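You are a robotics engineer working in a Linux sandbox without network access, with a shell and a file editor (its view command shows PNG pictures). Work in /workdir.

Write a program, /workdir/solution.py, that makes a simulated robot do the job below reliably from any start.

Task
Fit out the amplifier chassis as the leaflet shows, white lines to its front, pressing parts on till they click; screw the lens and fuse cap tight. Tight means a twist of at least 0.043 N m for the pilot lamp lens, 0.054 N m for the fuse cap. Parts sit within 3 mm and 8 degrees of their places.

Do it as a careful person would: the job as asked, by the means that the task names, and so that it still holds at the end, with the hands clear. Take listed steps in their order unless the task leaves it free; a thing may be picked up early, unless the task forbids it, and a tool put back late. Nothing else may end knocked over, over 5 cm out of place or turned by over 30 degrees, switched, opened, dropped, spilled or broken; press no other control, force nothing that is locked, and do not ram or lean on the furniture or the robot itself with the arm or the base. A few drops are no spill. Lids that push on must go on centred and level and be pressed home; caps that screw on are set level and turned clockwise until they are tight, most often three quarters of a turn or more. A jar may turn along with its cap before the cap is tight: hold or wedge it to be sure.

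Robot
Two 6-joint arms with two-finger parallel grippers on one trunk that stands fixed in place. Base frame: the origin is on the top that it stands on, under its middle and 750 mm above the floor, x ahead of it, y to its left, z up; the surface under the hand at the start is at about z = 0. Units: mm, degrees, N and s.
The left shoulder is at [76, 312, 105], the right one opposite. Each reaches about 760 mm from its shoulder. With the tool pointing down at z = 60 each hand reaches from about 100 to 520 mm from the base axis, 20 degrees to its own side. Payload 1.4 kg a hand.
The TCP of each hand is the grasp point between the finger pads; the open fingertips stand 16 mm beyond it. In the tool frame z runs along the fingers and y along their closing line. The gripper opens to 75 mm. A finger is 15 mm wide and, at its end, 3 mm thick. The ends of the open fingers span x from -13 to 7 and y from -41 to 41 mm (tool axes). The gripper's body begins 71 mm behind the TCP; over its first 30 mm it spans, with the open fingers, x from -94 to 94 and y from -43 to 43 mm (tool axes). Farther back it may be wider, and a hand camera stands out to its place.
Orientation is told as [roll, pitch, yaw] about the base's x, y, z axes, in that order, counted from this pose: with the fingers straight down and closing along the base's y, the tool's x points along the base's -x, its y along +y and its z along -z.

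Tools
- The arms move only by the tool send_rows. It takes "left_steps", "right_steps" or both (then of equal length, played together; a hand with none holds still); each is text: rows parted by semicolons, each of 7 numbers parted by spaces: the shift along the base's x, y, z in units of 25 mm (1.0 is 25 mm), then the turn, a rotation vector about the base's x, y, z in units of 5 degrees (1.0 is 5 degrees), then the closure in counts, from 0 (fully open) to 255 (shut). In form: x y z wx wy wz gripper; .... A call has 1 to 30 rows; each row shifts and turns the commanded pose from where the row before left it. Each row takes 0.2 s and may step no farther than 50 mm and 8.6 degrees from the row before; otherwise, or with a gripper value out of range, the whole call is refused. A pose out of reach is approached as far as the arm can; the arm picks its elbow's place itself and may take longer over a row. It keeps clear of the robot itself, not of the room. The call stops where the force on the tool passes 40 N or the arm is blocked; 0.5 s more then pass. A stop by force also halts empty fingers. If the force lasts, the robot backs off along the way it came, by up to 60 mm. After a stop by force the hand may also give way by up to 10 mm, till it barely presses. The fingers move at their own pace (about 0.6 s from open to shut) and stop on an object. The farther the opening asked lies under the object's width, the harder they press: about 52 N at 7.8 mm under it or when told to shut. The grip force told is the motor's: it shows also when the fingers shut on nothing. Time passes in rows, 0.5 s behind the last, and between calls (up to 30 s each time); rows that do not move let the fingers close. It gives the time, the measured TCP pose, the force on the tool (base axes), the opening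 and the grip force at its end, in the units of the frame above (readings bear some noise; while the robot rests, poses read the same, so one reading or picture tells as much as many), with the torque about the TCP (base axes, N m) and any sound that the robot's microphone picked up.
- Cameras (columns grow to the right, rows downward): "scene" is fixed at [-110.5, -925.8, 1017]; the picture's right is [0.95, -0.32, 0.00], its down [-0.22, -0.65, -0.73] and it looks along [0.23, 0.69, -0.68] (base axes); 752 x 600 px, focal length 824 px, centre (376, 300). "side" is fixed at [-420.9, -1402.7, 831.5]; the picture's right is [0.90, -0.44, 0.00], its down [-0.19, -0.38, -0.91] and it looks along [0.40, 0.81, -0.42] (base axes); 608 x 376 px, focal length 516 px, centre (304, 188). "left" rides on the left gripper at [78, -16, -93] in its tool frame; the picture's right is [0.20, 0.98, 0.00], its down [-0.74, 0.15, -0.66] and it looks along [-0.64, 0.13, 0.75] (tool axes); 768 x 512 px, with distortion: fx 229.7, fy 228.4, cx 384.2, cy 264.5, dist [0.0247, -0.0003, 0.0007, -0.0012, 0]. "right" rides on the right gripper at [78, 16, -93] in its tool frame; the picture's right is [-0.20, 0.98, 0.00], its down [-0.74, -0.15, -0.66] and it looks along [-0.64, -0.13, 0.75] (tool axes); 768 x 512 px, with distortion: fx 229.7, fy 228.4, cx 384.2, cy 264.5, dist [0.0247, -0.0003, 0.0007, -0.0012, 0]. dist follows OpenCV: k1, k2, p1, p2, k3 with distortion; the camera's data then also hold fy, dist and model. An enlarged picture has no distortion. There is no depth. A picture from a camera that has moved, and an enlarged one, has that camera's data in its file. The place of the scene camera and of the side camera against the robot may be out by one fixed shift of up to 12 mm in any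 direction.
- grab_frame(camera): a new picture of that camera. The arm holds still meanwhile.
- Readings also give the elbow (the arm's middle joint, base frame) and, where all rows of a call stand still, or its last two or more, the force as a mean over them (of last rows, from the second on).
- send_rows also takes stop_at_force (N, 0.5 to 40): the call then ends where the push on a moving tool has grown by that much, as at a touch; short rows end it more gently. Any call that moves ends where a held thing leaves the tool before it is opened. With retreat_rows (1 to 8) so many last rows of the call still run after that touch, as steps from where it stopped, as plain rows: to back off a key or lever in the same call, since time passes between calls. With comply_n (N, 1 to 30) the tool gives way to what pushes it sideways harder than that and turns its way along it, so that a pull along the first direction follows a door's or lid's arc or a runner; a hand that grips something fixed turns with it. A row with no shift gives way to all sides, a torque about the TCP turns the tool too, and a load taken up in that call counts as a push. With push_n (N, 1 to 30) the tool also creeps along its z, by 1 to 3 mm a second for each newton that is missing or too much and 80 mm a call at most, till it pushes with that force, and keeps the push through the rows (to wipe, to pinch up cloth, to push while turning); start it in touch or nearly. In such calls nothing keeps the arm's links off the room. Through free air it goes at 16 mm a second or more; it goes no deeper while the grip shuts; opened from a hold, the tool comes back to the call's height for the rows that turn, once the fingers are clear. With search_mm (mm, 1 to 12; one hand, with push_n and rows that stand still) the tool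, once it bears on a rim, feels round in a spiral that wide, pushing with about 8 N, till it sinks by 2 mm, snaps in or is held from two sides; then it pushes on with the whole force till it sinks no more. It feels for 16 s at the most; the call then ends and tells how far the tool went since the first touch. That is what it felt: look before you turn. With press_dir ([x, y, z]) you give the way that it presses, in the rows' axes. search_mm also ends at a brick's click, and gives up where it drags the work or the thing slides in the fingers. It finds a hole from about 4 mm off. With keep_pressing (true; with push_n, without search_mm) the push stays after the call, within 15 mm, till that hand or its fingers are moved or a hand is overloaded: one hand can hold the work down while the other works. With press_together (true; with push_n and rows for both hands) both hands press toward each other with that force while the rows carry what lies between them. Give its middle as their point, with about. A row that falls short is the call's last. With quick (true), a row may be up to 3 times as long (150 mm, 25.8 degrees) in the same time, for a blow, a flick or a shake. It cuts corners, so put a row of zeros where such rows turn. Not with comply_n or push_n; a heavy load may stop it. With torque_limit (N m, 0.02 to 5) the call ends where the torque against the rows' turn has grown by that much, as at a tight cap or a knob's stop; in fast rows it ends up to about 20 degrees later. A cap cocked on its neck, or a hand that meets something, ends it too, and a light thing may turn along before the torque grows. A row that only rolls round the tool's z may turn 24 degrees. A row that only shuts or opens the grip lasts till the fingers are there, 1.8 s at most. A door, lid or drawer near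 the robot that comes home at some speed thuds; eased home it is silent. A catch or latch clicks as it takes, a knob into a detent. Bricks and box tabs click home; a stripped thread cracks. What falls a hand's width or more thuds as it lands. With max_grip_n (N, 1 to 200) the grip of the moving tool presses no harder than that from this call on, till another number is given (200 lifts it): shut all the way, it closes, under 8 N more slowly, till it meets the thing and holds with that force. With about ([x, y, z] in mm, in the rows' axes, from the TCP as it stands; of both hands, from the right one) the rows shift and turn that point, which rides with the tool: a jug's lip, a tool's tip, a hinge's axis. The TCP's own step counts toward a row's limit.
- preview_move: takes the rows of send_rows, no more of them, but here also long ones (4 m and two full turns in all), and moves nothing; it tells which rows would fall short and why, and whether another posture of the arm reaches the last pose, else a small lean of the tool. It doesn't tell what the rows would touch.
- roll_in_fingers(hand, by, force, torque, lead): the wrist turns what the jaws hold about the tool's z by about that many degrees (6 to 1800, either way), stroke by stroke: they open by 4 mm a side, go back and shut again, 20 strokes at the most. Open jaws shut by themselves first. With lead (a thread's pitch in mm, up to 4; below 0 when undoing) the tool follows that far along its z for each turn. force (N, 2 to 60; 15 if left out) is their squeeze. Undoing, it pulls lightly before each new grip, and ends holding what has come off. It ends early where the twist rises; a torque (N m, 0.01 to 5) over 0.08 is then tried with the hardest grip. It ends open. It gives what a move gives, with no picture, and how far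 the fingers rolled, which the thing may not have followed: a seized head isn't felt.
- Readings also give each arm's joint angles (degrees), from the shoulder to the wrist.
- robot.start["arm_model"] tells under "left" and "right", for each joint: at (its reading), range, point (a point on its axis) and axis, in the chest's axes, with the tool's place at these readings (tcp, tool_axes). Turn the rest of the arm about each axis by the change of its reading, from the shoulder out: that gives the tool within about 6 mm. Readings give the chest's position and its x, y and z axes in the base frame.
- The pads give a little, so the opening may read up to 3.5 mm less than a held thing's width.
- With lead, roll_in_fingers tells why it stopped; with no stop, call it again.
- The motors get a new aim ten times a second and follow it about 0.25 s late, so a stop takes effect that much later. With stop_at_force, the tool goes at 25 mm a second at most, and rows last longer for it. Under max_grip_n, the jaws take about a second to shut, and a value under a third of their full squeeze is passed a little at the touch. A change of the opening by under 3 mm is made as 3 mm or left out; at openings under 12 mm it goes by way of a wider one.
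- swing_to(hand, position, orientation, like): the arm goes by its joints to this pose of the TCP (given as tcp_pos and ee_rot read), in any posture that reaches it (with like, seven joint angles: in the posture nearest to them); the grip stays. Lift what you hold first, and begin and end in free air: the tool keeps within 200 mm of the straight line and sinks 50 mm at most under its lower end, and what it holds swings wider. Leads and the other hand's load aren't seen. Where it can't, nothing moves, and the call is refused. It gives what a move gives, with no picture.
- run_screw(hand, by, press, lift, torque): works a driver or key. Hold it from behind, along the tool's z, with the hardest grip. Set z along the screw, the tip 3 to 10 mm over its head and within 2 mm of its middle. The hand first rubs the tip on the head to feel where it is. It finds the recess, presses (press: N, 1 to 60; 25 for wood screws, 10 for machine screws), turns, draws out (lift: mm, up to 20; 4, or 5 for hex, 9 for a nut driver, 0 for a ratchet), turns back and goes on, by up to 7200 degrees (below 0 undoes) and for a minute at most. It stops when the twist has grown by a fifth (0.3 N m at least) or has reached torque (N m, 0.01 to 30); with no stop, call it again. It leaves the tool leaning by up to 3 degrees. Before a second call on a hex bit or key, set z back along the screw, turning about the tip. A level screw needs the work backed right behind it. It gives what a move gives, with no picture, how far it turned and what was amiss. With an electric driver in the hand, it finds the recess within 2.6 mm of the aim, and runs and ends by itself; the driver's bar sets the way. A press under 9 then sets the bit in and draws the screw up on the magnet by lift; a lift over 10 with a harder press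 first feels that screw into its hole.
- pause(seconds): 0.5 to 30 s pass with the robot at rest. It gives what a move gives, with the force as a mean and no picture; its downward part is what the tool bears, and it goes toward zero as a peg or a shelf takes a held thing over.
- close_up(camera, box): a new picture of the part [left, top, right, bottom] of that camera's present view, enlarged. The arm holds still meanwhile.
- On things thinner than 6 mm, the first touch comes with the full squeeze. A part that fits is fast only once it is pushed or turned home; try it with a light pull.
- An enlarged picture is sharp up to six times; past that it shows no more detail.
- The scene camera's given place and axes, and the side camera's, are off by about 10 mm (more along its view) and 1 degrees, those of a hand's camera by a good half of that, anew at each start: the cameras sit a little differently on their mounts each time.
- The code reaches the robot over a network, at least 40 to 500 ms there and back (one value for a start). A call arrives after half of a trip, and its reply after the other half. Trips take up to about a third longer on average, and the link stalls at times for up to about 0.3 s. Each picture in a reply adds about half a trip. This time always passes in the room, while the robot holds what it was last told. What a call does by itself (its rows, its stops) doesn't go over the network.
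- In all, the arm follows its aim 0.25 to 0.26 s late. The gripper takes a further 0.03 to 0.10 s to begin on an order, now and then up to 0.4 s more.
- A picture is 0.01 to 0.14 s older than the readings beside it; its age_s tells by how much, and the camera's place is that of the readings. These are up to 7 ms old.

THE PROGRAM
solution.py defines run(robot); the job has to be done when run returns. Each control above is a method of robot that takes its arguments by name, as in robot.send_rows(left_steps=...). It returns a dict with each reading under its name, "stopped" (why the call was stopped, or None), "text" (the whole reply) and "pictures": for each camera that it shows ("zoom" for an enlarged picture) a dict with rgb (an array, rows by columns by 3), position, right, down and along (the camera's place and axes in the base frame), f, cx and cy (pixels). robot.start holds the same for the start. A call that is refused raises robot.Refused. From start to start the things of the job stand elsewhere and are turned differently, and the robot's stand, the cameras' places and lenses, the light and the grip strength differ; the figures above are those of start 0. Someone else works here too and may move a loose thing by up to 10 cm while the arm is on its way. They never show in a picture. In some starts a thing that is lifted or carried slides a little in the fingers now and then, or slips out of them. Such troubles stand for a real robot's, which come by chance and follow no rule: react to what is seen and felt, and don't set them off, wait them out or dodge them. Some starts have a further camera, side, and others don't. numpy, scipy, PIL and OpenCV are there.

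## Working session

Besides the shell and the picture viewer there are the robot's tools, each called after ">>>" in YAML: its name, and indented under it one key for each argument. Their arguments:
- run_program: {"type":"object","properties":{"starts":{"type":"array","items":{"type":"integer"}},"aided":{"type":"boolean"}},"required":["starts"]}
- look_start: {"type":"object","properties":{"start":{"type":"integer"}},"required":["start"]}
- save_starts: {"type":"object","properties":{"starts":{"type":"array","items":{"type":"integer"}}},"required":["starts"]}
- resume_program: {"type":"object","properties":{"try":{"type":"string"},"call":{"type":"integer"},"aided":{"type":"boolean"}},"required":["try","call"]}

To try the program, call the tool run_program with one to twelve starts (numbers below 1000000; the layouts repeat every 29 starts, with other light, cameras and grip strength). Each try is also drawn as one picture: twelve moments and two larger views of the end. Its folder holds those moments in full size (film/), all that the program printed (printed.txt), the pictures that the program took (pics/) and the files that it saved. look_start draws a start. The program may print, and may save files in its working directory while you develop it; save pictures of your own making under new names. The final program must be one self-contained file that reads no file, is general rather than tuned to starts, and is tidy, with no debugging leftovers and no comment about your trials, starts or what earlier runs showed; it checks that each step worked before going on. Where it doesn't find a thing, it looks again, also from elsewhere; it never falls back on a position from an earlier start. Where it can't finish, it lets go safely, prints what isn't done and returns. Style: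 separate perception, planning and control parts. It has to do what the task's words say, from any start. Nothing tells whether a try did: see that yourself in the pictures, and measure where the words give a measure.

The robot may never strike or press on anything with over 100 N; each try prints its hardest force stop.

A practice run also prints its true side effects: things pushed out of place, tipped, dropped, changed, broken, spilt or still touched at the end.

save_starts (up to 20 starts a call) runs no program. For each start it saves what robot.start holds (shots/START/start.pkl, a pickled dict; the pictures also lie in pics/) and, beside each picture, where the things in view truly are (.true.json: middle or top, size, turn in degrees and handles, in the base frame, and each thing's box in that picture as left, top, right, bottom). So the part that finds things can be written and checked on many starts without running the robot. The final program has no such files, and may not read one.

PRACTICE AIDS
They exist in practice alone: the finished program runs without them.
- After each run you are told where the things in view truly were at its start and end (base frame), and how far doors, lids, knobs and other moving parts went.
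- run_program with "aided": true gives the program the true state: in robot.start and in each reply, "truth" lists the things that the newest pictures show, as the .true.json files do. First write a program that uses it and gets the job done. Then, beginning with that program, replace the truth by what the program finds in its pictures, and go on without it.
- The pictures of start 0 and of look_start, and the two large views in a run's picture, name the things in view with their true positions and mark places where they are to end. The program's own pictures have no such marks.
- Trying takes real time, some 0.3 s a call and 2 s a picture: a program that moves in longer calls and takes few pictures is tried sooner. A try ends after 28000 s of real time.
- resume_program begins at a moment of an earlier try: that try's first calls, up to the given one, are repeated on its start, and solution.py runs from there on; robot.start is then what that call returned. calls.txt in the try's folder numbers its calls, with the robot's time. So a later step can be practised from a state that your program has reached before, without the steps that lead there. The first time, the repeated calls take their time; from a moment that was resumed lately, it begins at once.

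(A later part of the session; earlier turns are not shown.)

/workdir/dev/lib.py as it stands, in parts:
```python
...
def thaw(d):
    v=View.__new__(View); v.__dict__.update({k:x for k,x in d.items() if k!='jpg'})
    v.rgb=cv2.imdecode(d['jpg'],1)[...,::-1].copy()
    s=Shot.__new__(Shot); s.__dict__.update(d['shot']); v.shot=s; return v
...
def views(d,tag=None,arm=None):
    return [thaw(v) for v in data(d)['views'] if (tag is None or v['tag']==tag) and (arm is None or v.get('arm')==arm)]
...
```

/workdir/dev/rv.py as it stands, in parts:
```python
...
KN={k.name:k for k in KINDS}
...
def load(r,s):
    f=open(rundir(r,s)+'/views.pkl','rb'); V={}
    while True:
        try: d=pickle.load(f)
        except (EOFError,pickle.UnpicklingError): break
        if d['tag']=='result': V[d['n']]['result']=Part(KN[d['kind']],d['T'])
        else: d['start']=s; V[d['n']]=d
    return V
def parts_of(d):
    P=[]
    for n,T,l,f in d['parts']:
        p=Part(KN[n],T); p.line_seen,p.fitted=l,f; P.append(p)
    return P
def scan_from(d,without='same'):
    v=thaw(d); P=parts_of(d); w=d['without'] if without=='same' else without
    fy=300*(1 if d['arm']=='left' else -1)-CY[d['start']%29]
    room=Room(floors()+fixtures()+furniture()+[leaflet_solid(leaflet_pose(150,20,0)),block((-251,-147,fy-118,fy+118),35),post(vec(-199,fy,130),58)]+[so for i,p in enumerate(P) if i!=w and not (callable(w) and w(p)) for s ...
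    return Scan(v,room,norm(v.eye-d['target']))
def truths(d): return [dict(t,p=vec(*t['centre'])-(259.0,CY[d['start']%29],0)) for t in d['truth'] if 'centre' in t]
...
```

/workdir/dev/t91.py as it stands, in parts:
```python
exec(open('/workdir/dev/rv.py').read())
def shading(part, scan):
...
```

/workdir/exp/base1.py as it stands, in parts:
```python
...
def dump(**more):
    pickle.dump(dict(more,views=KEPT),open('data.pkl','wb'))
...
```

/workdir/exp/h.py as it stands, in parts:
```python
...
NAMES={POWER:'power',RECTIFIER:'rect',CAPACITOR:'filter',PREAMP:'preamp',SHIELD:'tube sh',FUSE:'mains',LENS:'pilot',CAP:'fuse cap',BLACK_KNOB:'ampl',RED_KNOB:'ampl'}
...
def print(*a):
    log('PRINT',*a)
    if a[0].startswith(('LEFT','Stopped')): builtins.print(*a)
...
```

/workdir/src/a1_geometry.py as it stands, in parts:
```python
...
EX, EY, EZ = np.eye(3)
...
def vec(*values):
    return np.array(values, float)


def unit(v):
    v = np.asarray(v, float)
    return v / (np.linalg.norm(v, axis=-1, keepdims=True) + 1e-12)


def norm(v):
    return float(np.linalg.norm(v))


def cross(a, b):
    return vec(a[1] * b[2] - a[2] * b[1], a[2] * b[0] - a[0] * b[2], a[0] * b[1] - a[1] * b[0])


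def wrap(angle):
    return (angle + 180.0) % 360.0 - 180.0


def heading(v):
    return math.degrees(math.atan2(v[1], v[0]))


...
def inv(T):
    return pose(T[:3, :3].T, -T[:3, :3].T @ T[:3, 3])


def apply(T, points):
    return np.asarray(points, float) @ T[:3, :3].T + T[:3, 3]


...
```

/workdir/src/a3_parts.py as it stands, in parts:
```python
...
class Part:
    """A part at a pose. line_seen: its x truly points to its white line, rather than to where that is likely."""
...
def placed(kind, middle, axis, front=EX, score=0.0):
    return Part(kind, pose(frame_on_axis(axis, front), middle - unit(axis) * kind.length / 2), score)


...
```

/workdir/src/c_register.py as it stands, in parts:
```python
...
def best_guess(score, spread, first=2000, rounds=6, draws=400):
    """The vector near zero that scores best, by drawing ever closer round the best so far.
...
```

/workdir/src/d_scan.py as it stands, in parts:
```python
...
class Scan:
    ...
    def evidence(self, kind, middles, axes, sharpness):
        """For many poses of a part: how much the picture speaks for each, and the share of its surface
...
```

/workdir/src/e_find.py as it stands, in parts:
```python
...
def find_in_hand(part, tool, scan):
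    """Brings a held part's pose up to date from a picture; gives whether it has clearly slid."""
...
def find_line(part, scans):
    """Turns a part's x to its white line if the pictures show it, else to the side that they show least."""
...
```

View /workdir/v/a.png

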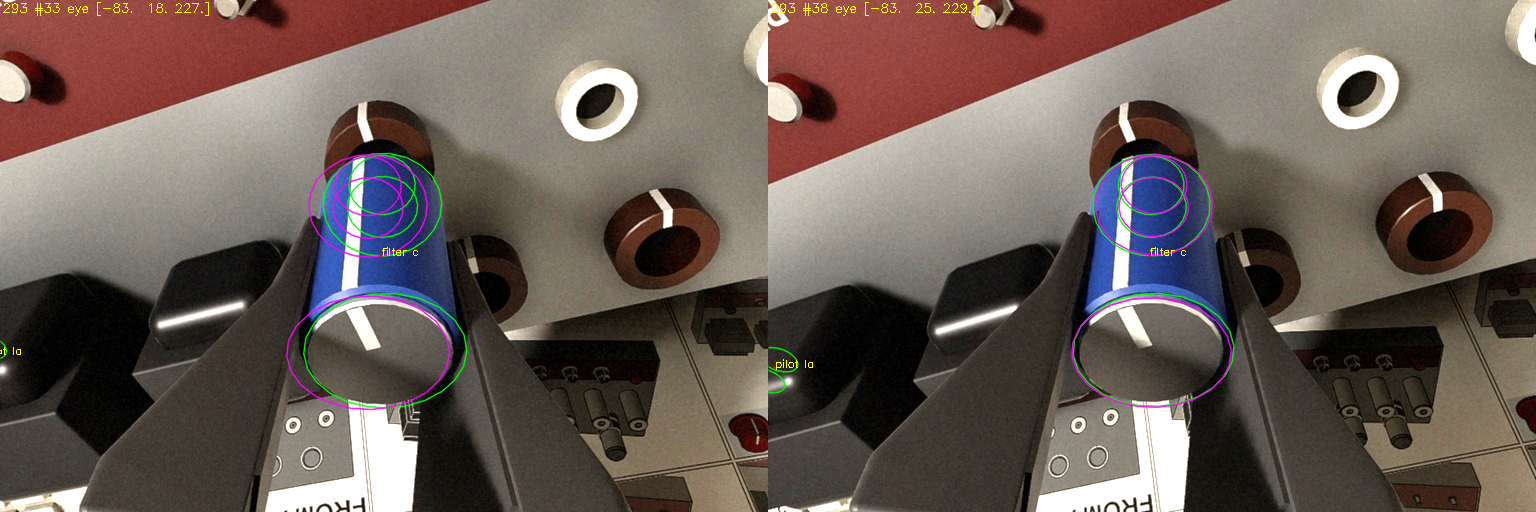

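```bash
cd /workdir; cat > dev/t93.py <<'EOF'
exec(open('/workdir/dev/rv.py').read())
out=[]
for path in sorted(glob.glob('/workdir/runs/03[0-9]_start*/views.pkl')+glob.glob('/workdir/runs/029_start*/views.pkl')):
    r,s=int(path.split('/')[-2][:3]),int(path.split('/')[-2].split('start')[1])
    V=load(r,s); held={int(m[1]):m[2] for m in re.finditer(r'inhand #(\d+)(.*)',open(path.replace('views.pkl','log.txt')).read())}
    for n,d in V.items():
        p=d.get('result')
        if n not in held or p is None: continue
        ts=[t for t in truths(d) if t['name'].startswith(NAMES[p.kind]) and norm(t['p']-p.middle)<16]
        if not ts: continue
        out.append((r,s,n,p.kind.name,p.T,ts[0],dict(d,truth=[]),'SLID' in held[n]))
pickle.dump(out,open('/tmp/held.pkl','wb')); print(len(out))
EOF
timeout 500 python dev/t93.py; cat > dev/t94.py <<'EOF'
exec(open('/workdir/dev/rv.py').read())
L=pickle.load(open('/tmp/held.pkl','rb')); import collections
by=collections.defaultdict(list); err=collections.defaultdict(list)
for r,s,n,name,T,t,d,slid in L:
    v=thaw(d) if 0 else None
    tool=d['tool']; p=Part(KN[name],T); prior=parts_of(d)[d['without']]
    m,tr,pr=[apply(inv(tool),x) for x in (p.middle,t['p'],prior.middle)]
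    by[r,s,d['arm']].append((tr[1],m[1],name[:3])); err[name].append((*(m-tr),*(pr-tr),r,s,n,slid))
for k,v in by.items(): print(k,len(v),'true y mean %.1f sd %.1f'%(np.mean([x[0] for x in v]),np.std([x[0] for x in v])),'est %.1f sd %.1f'%(np.mean([x[1] for x in v]),np.std([x[1] for x in v])))
for k,e in err.items():
    e=np.array(e); print(k,len(e),'fit sd',e[:,:3].std(0).round(1),'mean',e[:,:3].mean(0).round(1),'prior sd',e[:,3:6].std(0).round(1))
    for x in e[np.abs(e[:,:2]).max(1)>2.2]: print('     ',x[:6].round(1),x[6:].astype(int))
EOF
timeout 300 python dev/t94.py
```

```text
1097
(29, 174, 'left') 26 true y mean -0.4 sd 1.2 est -0.3 sd 1.0
(29, 174, 'right') 10 true y mean 0.2 sd 1.0 est 0.0 sd 0.6
(29, 175, 'left') 26 true y mean -0.5 sd 1.1 est -0.3 sd 1.0
(29, 175, 'right') 3 true y mean 0.3 sd 0.8 est -0.7 sd 0.4
(29, 179, 'left') 26 true y mean -0.9 sd 1.1 est -0.8 sd 1.0
(29, 179, 'right') 3 true y mean -2.9 sd 0.7 est -3.4 sd 0.5
(29, 180, 'left') 32 true y mean 0.3 sd 1.0 est 0.8 sd 1.1
(29, 180, 'right') 3 true y mean -0.1 sd 0.6 est -1.2 sd 0.6
(29, 183, 'left') 33 true y mean 0.3 sd 1.2 est 0.7 sd 1.1
(29, 183, 'right') 3 true y mean -0.0 sd 1.4 est -0.9 sd 0.5
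(29, 187, 'left') 30 true y mean 0.9 sd 1.0 est 1.1 sd 0.9
(29, 187, 'right') 6 true y mean -0.9 sd 0.6 est -1.0 sd 0.3
(29, 189, 'left') 26 true y mean -0.9 sd 1.3 est -0.9 sd 1.2
(29, 189, 'right') 17 true y mean 0.7 sd 0.9 est 0.8 sd 0.9
(29, 190, 'left') 21 true y mean -1.5 sd 1.2 est -1.7 sd 1.1
(29, 190, 'right') 8 true y mean 1.2 sd 1.3 est 0.7 sd 0.6
(29, 191, 'left') 20 true y mean -0.4 sd 0.9 est -0.2 sd 1.0
(29, 191, 'right') 9 true y mean -0.2 sd 0.8 est -0.6 sd 0.8
(29, 196, 'left') 1 true y mean 2.1 sd 0.0 est 2.5 sd 0.0
(29, 197, 'left') 3 true y mean 1.0 sd 1.0 est 1.4 sd 1.1
(29, 200, 'left') 26 true y mean -0.4 sd 0.8 est -0.4 sd 0.8
(29, 200, 'right') 7 true y mean 0.1 sd 0.9 est -0.4 sd 0.7
(30, 205, 'left') 18 true y mean -0.6 sd 0.9 est -0.5 sd 0.9
(30, 205, 'right') 9 true y mean -0.4 sd 1.0 est -0.3 sd 0.8
(30, 206, 'left') 32 true y mean -0.4 sd 1.5 est -0.4 sd 1.1
(30, 206, 'right') 2 true y mean -0.8 sd 0.5 est -1.2 sd 0.2
(30, 207, 'left') 28 true y mean 0.1 sd 0.9 est 0.2 sd 0.9
(30, 207, 'right') 4 true y mean -0.2 sd 0.3 est -1.0 sd 0.8
(30, 210, 'left') 22 true y mean 0.2 sd 1.2 est 0.2 sd 1.2
(30, 210, 'right') 10 true y mean -1.4 sd 0.9 est -1.6 sd 1.0
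(30, 211, 'left') 21 true y mean -0.6 sd 1.0 est -0.4 sd 0.9
(30, 211, 'right') 9 true y mean 0.0 sd 1.1 est -0.3 sd 0.6
(30, 213, 'left') 26 true y mean 0.6 sd 1.1 est 0.7 sd 1.0
(30, 213, 'right') 10 true y mean -0.7 sd 0.7 est -1.1 sd 0.6
(30, 214, 'left') 24 true y mean -1.0 sd 1.5 est -0.8 sd 1.2
(30, 214, 'right') 7 true y mean -0.7 sd 1.2 est -0.4 sd 0.7
(30, 215, 'left') 21 true y mean 1.1 sd 1.1 est 1.0 sd 0.9
(30, 215, 'right') 4 true y mean -0.7 sd 0.6 est -0.9 sd 0.4
(30, 217, 'left') 23 true y mean 0.5 sd 1.1 est 0.6 sd 1.1
(30, 217, 'right') 9 true y mean -2.7 sd 0.6 est -3.2 sd 1.1
(30, 221, 'left') 14 true y mean -0.1 sd 1.3 est -0.2 sd 1.1
(30, 221, 'right') 2 true y mean 0.1 sd 0.1 est -0.7 sd 0.1
(30, 225, 'left') 29 true y mean 1.0 sd 1.1 est 1.3 sd 1.0
(30, 225, 'right') 6 true y mean 0.2 sd 0.9 est 0.2 sd 0.6
(30, 226, 'left') 3 true y mean 0.2 sd 0.5 est -0.1 sd 1.0
(31, 232, 'left') 27 true y mean -0.3 sd 1.4 est -0.4 sd 1.0
(31, 232, 'right') 10 true y mean -0.0 sd 0.8 est 0.1 sd 0.5
(31, 238, 'left') 25 true y mean 0.8 sd 1.0 est 0.9 sd 1.2
(31, 238, 'right') 3 true y mean -0.2 sd 0.5 est -1.9 sd 0.7
(31, 245, 'left') 27 true y mean 0.3 sd 1.1 est 0.3 sd 1.0
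(31, 245, 'right') 5 true y mean -0.6 sd 0.6 est -0.7 sd 0.4
(31, 250, 'left') 14 true y mean -0.5 sd 1.2 est -0.4 sd 0.9
(31, 250, 'right') 2 true y mean -1.4 sd 0.0 est -2.0 sd 0.3
(31, 251, 'left') 32 true y mean 0.6 sd 1.3 est 0.6 sd 1.2
(31, 251, 'right') 4 true y mean -0.5 sd 0.8 est -1.5 sd 1.1
(31, 252, 'left') 29 true y mean -1.1 sd 1.3 est -1.1 sd 1.1
(31, 252, 'right') 5 true y mean -0.6 sd 1.0 est -0.8 sd 0.6
(31, 253, 'left') 23 true y mean 0.0 sd 1.1 est 0.1 sd 0.9
(31, 253, 'right') 6 true y mean 0.1 sd 1.6 est -0.6 sd 0.5
(31, 255, 'left') 26 true y mean 0.5 sd 1.1 est 0.6 sd 1.0
(31, 255, 'right') 12 true y mean 0.4 sd 0.8 est 0.3 sd 0.7
(31, 256, 'left') 22 true y mean 1.5 sd 1.2 est 1.3 sd 0.8
(31, 256, 'right') 11 true y mean -0.6 sd 0.6 est -1.1 sd 0.7
(31, 257, 'left') 24 true y mean -0.5 sd 1.0 est -0.3 sd 1.0
(31, 257, 'right') 10 true y mean -0.7 sd 0.8 est -0.6 sd 0.6
(31, 259, 'left') 20 true y mean -0.5 sd 0.9 est -0.6 sd 0.9
(31, 259, 'right') 10 true y mean 0.4 sd 0.9 est 0.4 sd 0.7
(31, 260, 'left') 22 true y mean 0.8 sd 1.0 est 0.8 sd 1.0
(31, 260, 'right') 7 true y mean -0.7 sd 0.6 est -0.9 sd 0.6
(32, 261, 'left') 26 true y mean 0.8 sd 1.2 est 0.9 sd 1.0
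(32, 261, 'right') 1 true y mean -1.3 sd 0.0 est -1.1 sd 0.0
(32, 262, 'left') 2 true y mean 1.7 sd 0.4 est 2.3 sd 0.3
(32, 292, 'left') 4 true y mean 0.3 sd 0.4 est 0.4 sd 0.3
(32, 292, 'right') 1 true y mean -0.9 sd 0.0 est -1.3 sd 0.0
(32, 293, 'left') 6 true y mean -0.9 sd 1.0 est -1.0 sd 1.5
(32, 321, 'left') 6 true y mean -1.4 sd 0.9 est -0.9 sd 0.4
(32, 321, 'right') 3 true y mean 1.1 sd 0.5 est 1.2 sd 0.4
power tube 142 fit sd [1.  0.5 1. ] mean [-0.5  0.   0.1] prior sd [2.3 1.2 1.9]
      [-2.7  0.9  0.1 -1.5  1.1 -0.2] [ 29 183  25   0]
      [-2.7  0.   1.  -5.5 -1.4  1.1] [ 30 213  18   0]
      [-2.  -2.2  1.1 -5.7 -1.5  0.7] [ 31 232  20   0]
rectifier 84 fit sd [1.  0.6 0.8] mean [-0.5 -0.  -0. ] prior sd [2.2 1.3 2.4]
      [-2.6  1.2  1.7 -2.5  1.1  1.4] [ 29 183  43   0]
      [-2.2  0.8  1.4 -0.7 -0.   0.4] [ 29 191  41   0]
      [-2.3  0.3  1.4 -2.2  1.4  0.2] [ 30 214  33   0]
      [-2.2  0.1  0.3 -2.9 -1.3 -0.3] [ 31 251  34   0]
capacitor 75 fit sd [0.8 0.7 1. ] mean [-0.6  0.   0.6] prior sd [1.7 1.3 1.1]
      [-2.3  0.5  2.6 -4.4  0.8  2. ] [ 29 179  46   0]
      [-3.   0.6  2.  -2.3 -1.   2.1] [ 29 180  38   0]
      [-3.   0.4  2.1 -2.4 -0.1  1.8] [ 29 180  39   0]
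      [ 0.4 -2.7  0.  -0.1 -3.4 -0.4] [ 30 217  30   0]
      [-1.2 -3.   0.2 -0.   0.5  0.3] [ 32 293  33   0]
preamp tube 231 fit sd [0.9 0.5 1.1] mean [-0.7  0.1  0.2] prior sd [2.  1.4 1. ]
      [-2.2  0.2  1.2 -2.7  0.6  0.6] [ 29 174  57   0]
      [-2.6  0.2  2.5 -4.1 -0.4  1.3] [ 29 189  52   0]
      [-2.4  0.1  2.5 -3.6 -0.5  0.8] [ 29 189  59   0]
      [-2.4 -0.7  2.8 -4.7 -0.1  0.8] [ 29 190  47   0]
      [-2.7 -0.2  2.3 -5.   0.3  1.5] [ 29 191  57   0]
      [-3.   0.7  1.7 -4.8  1.6  0.1] [ 29 200  37   0]
      [ 3.8 -0.8 -6.2  3.8  1.1 -7.2] [ 30 206  69   0]
      [-2.6  0.2  1.9 -5.   1.5  1.7] [ 30 211  45   0]
      [-2.7 -0.   2.1 -4.8 -0.2  0.7] [ 30 211  57   0]
      [-2.3  1.   2.  -1.8  3.   0.8] [ 30 214  55   0]
      [-2.4  1.4  2.1 -3.2  0.1  0.8] [ 30 225  52   0]
      [-2.2  0.6  1.8 -4.1  1.3  0.8] [ 31 232  58   0]
      [ 3.  -0.8 -2.1  3.1 -0.1 -2.5] [ 31 250  39   0]
      [-2.8 -0.3  1.6 -4.2  0.   0.8] [ 31 255  70   0]
shield 233 fit sd [1.2 0.8 1. ] mean [-0.2 -0.1  0.2] prior sd [1.6 1.4 1. ]
      [2.5 2.  0.5 3.4 1.3 0.9] [ 29 174  86   0]
      [ 1.6 -2.3 -0.6  2.3 -1.2 -0.7] [ 29 175  70   0]
      [-5.1  1.1  6.  -1.5 -0.3 -4.1] [ 29 180  67   1]
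      [-0.6  2.4 -0.4  0.5 -0.3 -0.6] [ 29 183  79   0]
      [ 0.6 -2.3  1.6  0.5 -2.   1.7] [ 29 183  87   0]
      [ 2.9  0.2 -0.9  2.   0.2 -2.9] [ 29 189  65   0]
      [ 0.2 -2.5 -0.5  0.6 -0.4 -0.5] [ 30 207  78   0]
      [ 2.2 -0.5  0.7  2.1  1.8  0.9] [ 30 210  70   0]
      [ 3.6 -1.4 -0.8  5.7 -2.  -0.8] [ 30 211  72   0]
      [ 4.4 -0.7 -1.5  3.1  0.9 -2.7] [ 30 215  63   0]
      [-5.   0.2  6.1  2.   0.1 -0.2] [ 31 238  64   1]
      [ 4.2 -2.2 -1.   4.6 -0.9 -2. ] [ 31 253  52   0]
      [ 4.3 -1.8 -1.4  3.6 -1.5 -2.5] [ 31 253  57   0]
      [ 3.5  2.   0.1  1.4  2.5 -1.6] [ 31 253  64   0]
      [ 4.2 -0.7  0.2  4.2 -1.8 -0.8] [ 31 255  80   0]
      [-2.4  0.7  0.5 -2.1  0.6  1. ] [ 31 255  85   0]
      [ 4.3 -0.6 -0.7  4.2 -1.7 -1.4] [ 31 259  61   0]
      [ 3.  -0.6  1.1  3.5 -1.1 -0.4] [ 31 259  66   0]
fuse 31 fit sd [1.2 0.4 0.6] mean [-0.   0.1  0. ] prior sd [1.9 1.  0.5]
      [ 2.5 -0.6  0.   3.5  1.1  0.2] [ 29 190  69   0]
      [-3.6  1.1 -0.9 -2.2 -0.6 -0.6] [ 30 206  94   0]
      [ 2.5 -0.3  0.2  3.5 -1.4  0.7] [ 30 225  72   0]
pilot lamp lens 42 fit sd [0.8 0.7 0.8] mean [-0.7 -0.1  0.8] prior sd [1.5 1.2 0.8]
      [-2.7 -0.6  1.3 -2.2 -1.1  1.8] [ 29 191  87   0]
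      [-2.3 -0.1  0.9 -2.3  0.6  1. ] [ 30 205  73   0]
fuse cap 36 fit sd [0.4 0.4 0.6] mean [-0.4  0.2  0.2] prior sd [1.1 1.  0.7]
red knob 68 fit sd [0.7 0.4 1. ] mean [-0.3  0.1  0.3] prior sd [1.5 1.3 1. ]
black knob 155 fit sd [0.9 0.6 1.2] mean [-0.4  0.1  0.7] prior sd [1.5 1.3 1.1]
      [-2.8 -0.7  1.6 -1.6 -0.9  1.5] [ 29 174 105   0]
      [-2.7  1.1  3.5 -0.8  1.2  3.2] [ 29 180 107   0]
      [-2.2  1.1  3.7 -2.2  1.3  2.8] [ 29 183 105   0]
      [-2.3 -0.2  4.   3.8  0.2  1.2] [ 29 183 108   1]
      [-2.8  0.6  5.  -2.9  0.8  4.8] [ 29 183 109   0]
      [-2.6  0.2  4.7 -3.1  0.1  4.2] [ 29 183 110   0]
      [-3.7  0.3  4.8 -4.9 -2.   4.8] [ 29 183 111   0]
      [-2.3  0.3  2.8 -3.3  1.9  1.6] [ 29 187 112   0]
      [-2.4  0.1  2.1 -5.1  0.   1.4] [ 31 255 118   0]
```

```bash
cd /workdir; cat > dev/t95.py <<'EOF'
exec(open('/workdir/dev/rv.py').read())
L=pickle.load(open('/tmp/held.pkl','rb')); import collections
rows=collections.defaultdict(list)
for r,s,n,name,T,t,d,slid in L:
    k=KN[name]
    if not k.line or t['tilt']>25: continue
    prior=parts_of(d)[d['without']]
    if not prior.line_seen: continue
    p=Part(k,T.copy()); find_line(p,[scan_from(d)])
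    rows[name].append((wrap(heading(prior.T[:3,0])-t['yaw']+90),wrap(heading(p.T[:3,0])-t['yaw']+90),p.line_seen,r,s,n,slid))
for k,e in rows.items():
    e=np.array(e); print(k,len(e),'prior sd %.1f fit sd %.1f mean of both %.1f'%(e[:,0].std(),e[e[:,2]>0,1].std(),e[e[:,2]>0,:2].mean(1).std()))
    for x in e[np.abs(e[:,:2]).max(1)>3.4]: print('     ',x[:2].round(1),x[2:].astype(int))
EOF
timeout 400 python dev/t95.py
```

```text
power tube 74 prior sd 1.0 fit sd 0.8 mean of both 0.7
      [  2.1 -36.8] [  0  29 174  26   0]
      [-2.9 34.7] [  0  29 183  25   0]
      [  0.2 -37.3] [  0  29 189  17   0]
      [1.3 5.9] [  0  29 189  29   0]
      [ -0.9 -44.3] [  0  29 197  30   0]
      [ -0.3 -45.3] [  0  29 200  17   0]
      [  0.2 -41.8] [  0  30 205  18   0]
      [-2.1 -8. ] [  0  30 211  27   0]
      [ -0.6 -44. ] [  0  30 213  22   0]
      [  0.7 -42.7] [  0  30 214  18   0]
      [  0.7 -35.2] [  0  30 226  28   0]
      [ -0.1 -37.5] [  0  31 232  22   0]
      [-1.9  7.2] [  0  31 251  27   0]
      [-1.7 23.9] [  0  31 255  25   0]
      [ -1.2 -47.6] [  0  31 259  27   0]
rectifier 37 prior sd 1.0 fit sd 0.7 mean of both 0.5
      [-1.5 34.6] [  0  29 175  23   0]
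      [ -1.2 -46.2] [  0  29 180  31   0]
      [ -0.6 -20.2] [  0  29 187  37   0]
      [ 0.9 20.4] [  0  29 189  36   0]
      [-1.4 36.2] [  0  30 205  28   0]
      [ -1.1 -47.6] [  0  30 214  33   0]
      [ -2.7 -46.2] [  0  31 238  37   0]
      [ 1.  15.9] [  0  31 245  38   0]
capacitor 41 prior sd 1.6 fit sd 2.1 mean of both 1.5
      [2.2 3.7] [  0  29 174  51   0]
      [0.7 3.7] [  1  29 179  51   0]
      [   5.1 -158.4] [  0  29 180  38   0]
      [-0.2  6. ] [  0  29 180  51   0]
      [-0.6 24.9] [  0  29 183  50   0]
      [-1.9 25.1] [  0  29 187  48   0]
      [ 2.4 28. ] [  0  31 238  42   0]
      [-2.9 34.6] [  0  31 245  47   0]
      [-0.5 23.6] [  0  31 256  32   0]
      [-0.2 23.8] [  0  31 256  33   0]
      [-1.8 -9.1] [  1  32 293  33   0]
      [0.3 3.4] [  1  32 293  38   0]
red knob 63 prior sd 3.0 fit sd 1.2 mean of both 1.7
      [-13.3   0.2] [  1  29 175 102   0]
      [ 4.1 -1. ] [  1  29 183 101   0]
      [14.4  1.9] [  1  29 187 103   0]
      [-5.9 -0.3] [  1  29 189 139   0]
      [ 3.  -3.6] [  1  30 205  81   0]
      [5.2 1.6] [  1  31 255 125   0]
black knob 150 prior sd 2.8 fit sd 1.2 mean of both 1.5
      [-5.5  0.1] [  1  29 175  89   0]
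      [-15.2  -0.9] [  1  29 179 101   0]
      [-5.6 -0.1] [  1  29 183 104   0]
      [3.7 2.2] [  1  29 187 106   0]
      [  7.  -20.1] [  0  29 189 126   0]
      [12.9  0.8] [  1  29 189 133   0]
      [14.1  0.5] [  1  29 189 136   0]
      [-1.9 -3.9] [  1  29 191  99   0]
      [ 4.  -3.6] [  1  30 210 100   0]
      [-0.5  3.4] [  1  30 211  93   0]
      [-5.9 -0.5] [  1  30 225  91   0]
      [5.1 1.6] [  1  31 252  99   0]
      [-8.6  1.9] [  1  31 255 114   0]
      [ 5. -1.] [  1  31 255 118   0]
      [-6.2 -1.2] [  1  31 255 120   0]
      [-0.7  4.3] [  1  31 256  90   0]
      [4.1 1.7] [  1  31 257 115   0]
```

```bash
cd /workdir; cat > dev/t96.py <<'EOF'
exec(open('/workdir/dev/rv.py').read())
L=pickle.load(open('/tmp/held.pkl','rb'))
for r,s,n,name,T,t,d,slid in L:
    if (s,n) in((293,33),(217,30),(293,38),(238,42)):
        sc=scan_from(d); tool=d['tool']; k=KN[name]; p=Part(k,T); prior=parts_of(d)[d['without']]
        print(s,n,'true',apply(inv(tool),t['p']).round(1),'fit',apply(inv(tool),p.middle).round(1),'prior',apply(inv(tool),prior.middle).round(1))
        for sh in(0,1,2):
            ys=np.arange(-5,5.1,1); out=[]
            for y in ys:
                g=np.array([(x,y,z) for x in np.arange(-2,2.1,.5) for z in np.arange(-2,2.1,.5)])
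                out.append(sc.evidence(k,t['p']+g@tool[:3,:3].T,np.tile(prior.axis,(len(g),1)),sh)[0].max())
            print('  ',sh,np.round(out).astype(int))
        for i in range(4):
            q=Part(k,prior.T.copy()); find_in_hand(q,tool,sc); print('    refit',apply(inv(tool),q.middle).round(1))
EOF
timeout 400 python dev/t96.py; grep -n "def best_guess" -A22 src/*.py
```

```text
217 30 true [-4.2  3.4  7.7] fit [-3.8  0.7  7.7] prior [-4.3 -0.   7.3]
   0 [ -9   2 -63 -54 -55 -23  -1   2  -2  -8  -7]
   1 [25 35  6 16  5 -4 14  7  8 12 21]
   2 [17 32 46 42 18 -3 31 11 15  8 23]
    refit [-3.7  0.6  7.7]
    refit [-3.7  0.6  7.7]
    refit [-3.7  0.6  7.7]
    refit [-3.7  0.6  7.7]
238 42 true [ 2.3  0.1 19.6] fit [ 0.8  0.2 20.5] prior [-0.9 -0.2 20.5]
   0 [117 147 162 175 208 225 216 169 128  97  62]
   1 [ 61  88 104 129 186 208 185 126  89  60  34]
   2 [ 30  47  51  61 118 139  91  58  40  36  11]
    refit [ 0.9  0.1 20.3]
    refit [ 0.9  0.1 20.3]
    refit [ 0.9  0.1 20.3]
    refit [ 0.9  0.1 20.3]
293 33 true [-0.8 -0.8 14.8] fit [-2.  -3.8 14.9] prior [-0.8 -0.3 15. ]
   0 [152 173 175 107 110 104 124 159 130 104  65]
   1 [116 143 151 108 118 115 119 131 100  61  31]
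   2 [50 78 80 65 80 98 73 71 63 31 18]
    refit [-1.5 -3.4 14.8]
    refit [-1.5 -3.4 14.8]
    refit [-1.5 -3.4 14.8]
    refit [-1.5 -3.4 14.8]
293 38 true [-3.5 -0.8 16.1] fit [-3.5  0.  16.1] prior [-3.1 -0.3 15.8]
   0 [144 184 175 119 114 115 146 171 161 133  96]
   1 [ 98 139 139 102 113 132 136 147 116  95  68]
   2 [ 46  73  78  65  75 101  79  85  60  50  38]
    refit [-3.4 -0.3 16. ]
    refit [-3.4 -0.3 16. ]
    refit [-3.4 -0.3 16. ]
    refit [-3.4 -0.3 16. ]
src/c_register.py:90:def best_guess(score, spread, first=2000, rounds=6, draws=400):
src/c_register.py-91-    """The vector near zero that scores best, by drawing ever closer round the best so far.
src/c_register.py-92-
src/c_register.py-93-    spread is a square root of the covariance to begin with."""
src/c_register.py-94-    random = np.random.default_rng(0)
src/c_register.py-95-    guesses = random.normal(size=(first, len(spread))) @ spread.T
src/c_register.py-96-    guesses[0], kept = 0, draws // 20
src/c_register.py-97-    for step in range(rounds + 1):
src/c_register.py-98-        scores = np.concatenate([score(guesses[i:i + 210]) for i in range(0, len(guesses), 210)])
src/c_register.py-99-        best = guesses[np.argsort(-scores)[:kept]]
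src/c_register.py-100-        noise = random.normal(size=(draws, len(spread))) @ spread.T * 0.55 ** (step + 1)
src/c_register.py-101-        guesses = np.concatenate([best, best[random.integers(0, kept, draws)] + noise])
src/c_register.py-102-    return best[0], float(scores.max())
src/c_register.py-103-
src/c_register.py-104-
src/c_register.py-105-def slopes(view, blur):
src/c_register.py-106-    """The picture's relative change per pixel along its rows and its columns, as six channels."""
src/c_register.py-107-    smooth = view.blurred(blur) + 12.0
src/c_register.py-108-    return [cv2.Sobel(smooth, -1, dx, 1 - dx) / (8 * smooth) for dx in (1, 0)]
src/c_register.py-109-
src/c_register.py-110-
src/c_register.py-111-def edge_strength(view, gradient, pixels, normals, colours):
src/c_register.py-112-    across = view.sample(pixels, gradient[0]) * normals[:, :1] + view.sample(pixels, gradient[1]) * normals[:, 1:]
```

```bash
cd /workdir; cat > dev/t97.py <<'EOF'
import sys
PART=int(sys.argv[1]); sys.argv=['x']
exec(open('/workdir/dev/rv.py').read())
L=pickle.load(open('/tmp/held.pkl','rb'))[PART::2]
def variants(part, tool, scan):
    kind, R = part.kind, tool[:3, :3]
    to_middle = (part.middle - apply(tool, 6 * EZ)) @ part.axis
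    pivot, leans = part.middle - to_middle * part.axis, np.array([cross(R[:, 1], part.axis), R[:, 1]])
    def fit(spread, sharpnesses):
        def poses(changes):
            axes = unit(part.axis + np.radians(changes[:, 3:]) @ leans)
            return pivot + changes[:, :3] @ R.T + to_middle * axes, axes
        def score(changes):
            return scan.evidence(kind, *poses(changes), sharpness)[0] - 2 * np.sum((changes / spread) ** 2, 1)
        start = np.zeros(5)
        for step, sharpness in enumerate(sharpnesses):
            start = start + best_guess(lambda c: score(start + c), np.diag(spread) * 0.5 ** step, 300, 4, 100)[0]
        (middle,), (axis,) = poses(start[None])
        return placed(kind, middle, axis, part.T[:3, 0], float(score(start[None])[0]))
    swing = 1.0 if kind.length > 35 else 0.1
    sp=vec(1.2, 1.8, 0.9, 1.6 * swing, 0.6 * swing)
    return fit(sp,(1,2)),fit(sp,(2,2))
out=[]
for r,s,n,name,T,t,d,slid in L:
    if slid: continue
    sc=scan_from(d); tool=d['tool']; prior=parts_of(d)[d['without']]
    a,b=variants(prior,tool,sc); out.append((name,r,s,n,t['tilt'],*[((p.middle-t['p'])@tool[:3,:3],p.score) for p in(a,b)]))
pickle.dump(out,open(f'/tmp/var{PART}.pkl','wb'))
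EOF
(timeout 550 python dev/t97.py 0 & timeout 550 python dev/t97.py 1; wait); python - <<'EOF'
import pickle,numpy as np
np.set_printoptions(precision=2,suppress=True)
O=pickle.load(open('/tmp/var0.pkl','rb'))+pickle.load(open('/tmp/var1.pkl','rb'))
for k in sorted({o[0] for o in O}):
    R=[o for o in O if o[0]==k]; a=np.array([o[5][0] for o in R]); b=np.array([o[6][0] for o in R]); c=np.array([max(o[5:7],key=lambda x:x[1])[0] for o in R])
    print(k,len(R),*[f"{np.sqrt((e**2).mean(0))} {(np.abs(e[:,1])>1.8).sum()}" for e in(a,b,c)])
EOF
```

```text
black knob 154 [0.82 0.58 1.07] 2 [0.82 0.58 1.07] 2 [0.82 0.58 1.07] 2
capacitor 75 [0.98 0.63 0.89] 2 [0.93 0.55 0.86] 1 [0.92 0.56 0.88] 1
fuse 31 [1.11 0.48 0.54] 0 [1.32 0.52 0.53] 0 [1.12 0.48 0.53] 0
fuse cap 36 [0.58 0.38 0.58] 0 [0.59 0.38 0.57] 0 [0.6  0.39 0.56] 0
pilot lamp lens 42 [1.01 0.68 1.  ] 1 [1.04 0.67 0.99] 1 [1.   0.67 0.97] 1
power tube 140 [1.08 0.54 0.94] 2 [1.1  0.54 0.93] 2 [1.07 0.54 0.88] 2
preamp tube 230 [1.17 0.51 1.05] 0 [1.2  0.52 1.05] 0 [1.16 0.51 1.03] 0
rectifier 82 [1.05 0.52 0.81] 0 [1.12 0.51 0.91] 0 [1.06 0.51 0.78] 0
red knob 68 [0.7  0.36 0.91] 0 [0.68 0.36 0.89] 0 [0.7  0.36 0.9 ] 0
shield 230 [1.15 0.85 0.85] 12 [1.14 0.8  0.86] 10 [1.13 0.8  0.84] 10
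```

```bash
cd /workdir && ls && ls src exp dev bak && wc -l src/*.py && cat b.sh
```

```text
b.sh
bak
dev
exp
l.sh
pics
runs
shots
solution.py
src
start0
v
bak:
src_0
src_1
src_10
src_11
src_2
src_3
src_4
src_5
src_6
src_7
src_8
src_9

dev:
ba.py
ba0.pkl
ba1.pkl
ba2.py
cal.pkl
ck.py
ed.py
f2.py
fake.py
found.pkl
founda.pkl
foundb.pkl
ih.py
ih0.pkl
ih1.pkl
knobs.pkl
lib.py
mont.py
p1.py
p10.py
p2.py
p3.py
p4.py
p5.py
p6.py
p7.py
p8.py
p9.py
plot.py
rowsa.pkl
rowsb.pkl
rv.py
s1.py
s2.py
s3.py
s4.py
s5.py
s6.py
s7.py
s8.py
s9.py
sn.py
st1.py
st2.py
st3.py
st4.py
t1.py
t10.py
t11.py
t12.py
t13.py
t14.py
t15.py
t16.py
t17.py
t18.py
t19.py
t2.py
t20.py
t21.py
t22.py
t23.py
t24.py
t25.py
t26.py
t27.py
t28.py
t29.py
t3.py
t30.py
t31.py
t4.py
t40.py
t41.py
t42.py
t43.py
t44.py
t45.py
t46.py
t47.py
t48.py
t49.py
t5.py
t50.py
t51.py
t52.py
t53.py
t54.py
t6.py
t60.py
t61.py
t62.py
t63.py
t64.py
t65.py
t66.py
t67.py
t7.py
t70.py
t71.py
t72.py
t73.py
t74.py
t75.py
t76.py
t77.py
t78.py
t8.py
t80.py
t81.py
t82.py
t83.py
t84.py
t85.py
t86.py
t87.py
t88.py
t89.py
t9.py
t90.py
t91.py
t92.py
t93.py
t94.py
t95.py
t96.py
t97.py
tab.py
u1.py
u2.py
v8.pkl
vox.py

exp:
base0.py
base1.py
base2.py
e1.py
e10.py
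e11.py
e12.py
e13.py
e14.py
e2.py
e3.py
e4.py
e5.py
e6.py
e7.py
e8.py
e9.py
h.py
prim.py
x1.py
x2.py
x3.py
x4.py
x5.py

src:
a1_geometry.py
a2_bench.py
a3_parts.py
b_view.py
c_register.py
d_scan.py
e_find.py
f_paths.py
g_moves.py
h_arm.py
i_cell.py
j_job.py
   217 src/a1_geometry.py
   153 src/a2_bench.py
   145 src/a3_parts.py
    72 src/b_view.py
   387 src/c_register.py
   201 src/d_scan.py
   312 src/e_find.py
   191 src/f_paths.py
   436 src/g_moves.py
   227 src/h_arm.py
   250 src/i_cell.py
   429 src/j_job.py
  3020 total
#!/bin/sh
# ./b.sh NAME: src + logging harness + exp/NAME.py ; ./b.sh alone: the deliverable
if [ -z "$1" ]; then cat src/*.py > solution.py; else cat src/*.py exp/h.py exp/$1.py > solution.py; fi; python -c "import ast;ast.parse(open('solution.py').read())"
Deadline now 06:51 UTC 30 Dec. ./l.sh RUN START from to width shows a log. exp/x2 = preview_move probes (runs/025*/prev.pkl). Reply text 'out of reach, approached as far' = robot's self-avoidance
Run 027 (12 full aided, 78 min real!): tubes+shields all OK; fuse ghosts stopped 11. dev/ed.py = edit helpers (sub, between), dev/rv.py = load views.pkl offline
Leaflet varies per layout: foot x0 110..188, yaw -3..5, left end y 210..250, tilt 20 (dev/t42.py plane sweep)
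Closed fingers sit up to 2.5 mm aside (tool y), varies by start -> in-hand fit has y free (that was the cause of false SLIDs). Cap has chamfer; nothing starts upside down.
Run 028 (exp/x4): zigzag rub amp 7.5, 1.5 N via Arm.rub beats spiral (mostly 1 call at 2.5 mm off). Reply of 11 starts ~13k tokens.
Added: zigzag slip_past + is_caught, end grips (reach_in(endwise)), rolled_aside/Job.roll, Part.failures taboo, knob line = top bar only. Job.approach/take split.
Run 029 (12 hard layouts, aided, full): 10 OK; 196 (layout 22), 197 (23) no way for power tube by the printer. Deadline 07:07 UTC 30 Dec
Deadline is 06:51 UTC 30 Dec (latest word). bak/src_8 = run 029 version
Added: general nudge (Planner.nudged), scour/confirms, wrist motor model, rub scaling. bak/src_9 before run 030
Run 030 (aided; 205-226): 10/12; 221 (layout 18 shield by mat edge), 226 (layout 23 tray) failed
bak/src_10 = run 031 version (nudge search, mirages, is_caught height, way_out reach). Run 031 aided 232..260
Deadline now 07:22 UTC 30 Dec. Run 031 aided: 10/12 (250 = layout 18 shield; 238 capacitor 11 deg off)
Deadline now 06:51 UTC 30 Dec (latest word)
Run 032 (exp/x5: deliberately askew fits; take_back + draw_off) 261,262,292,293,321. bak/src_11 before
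```

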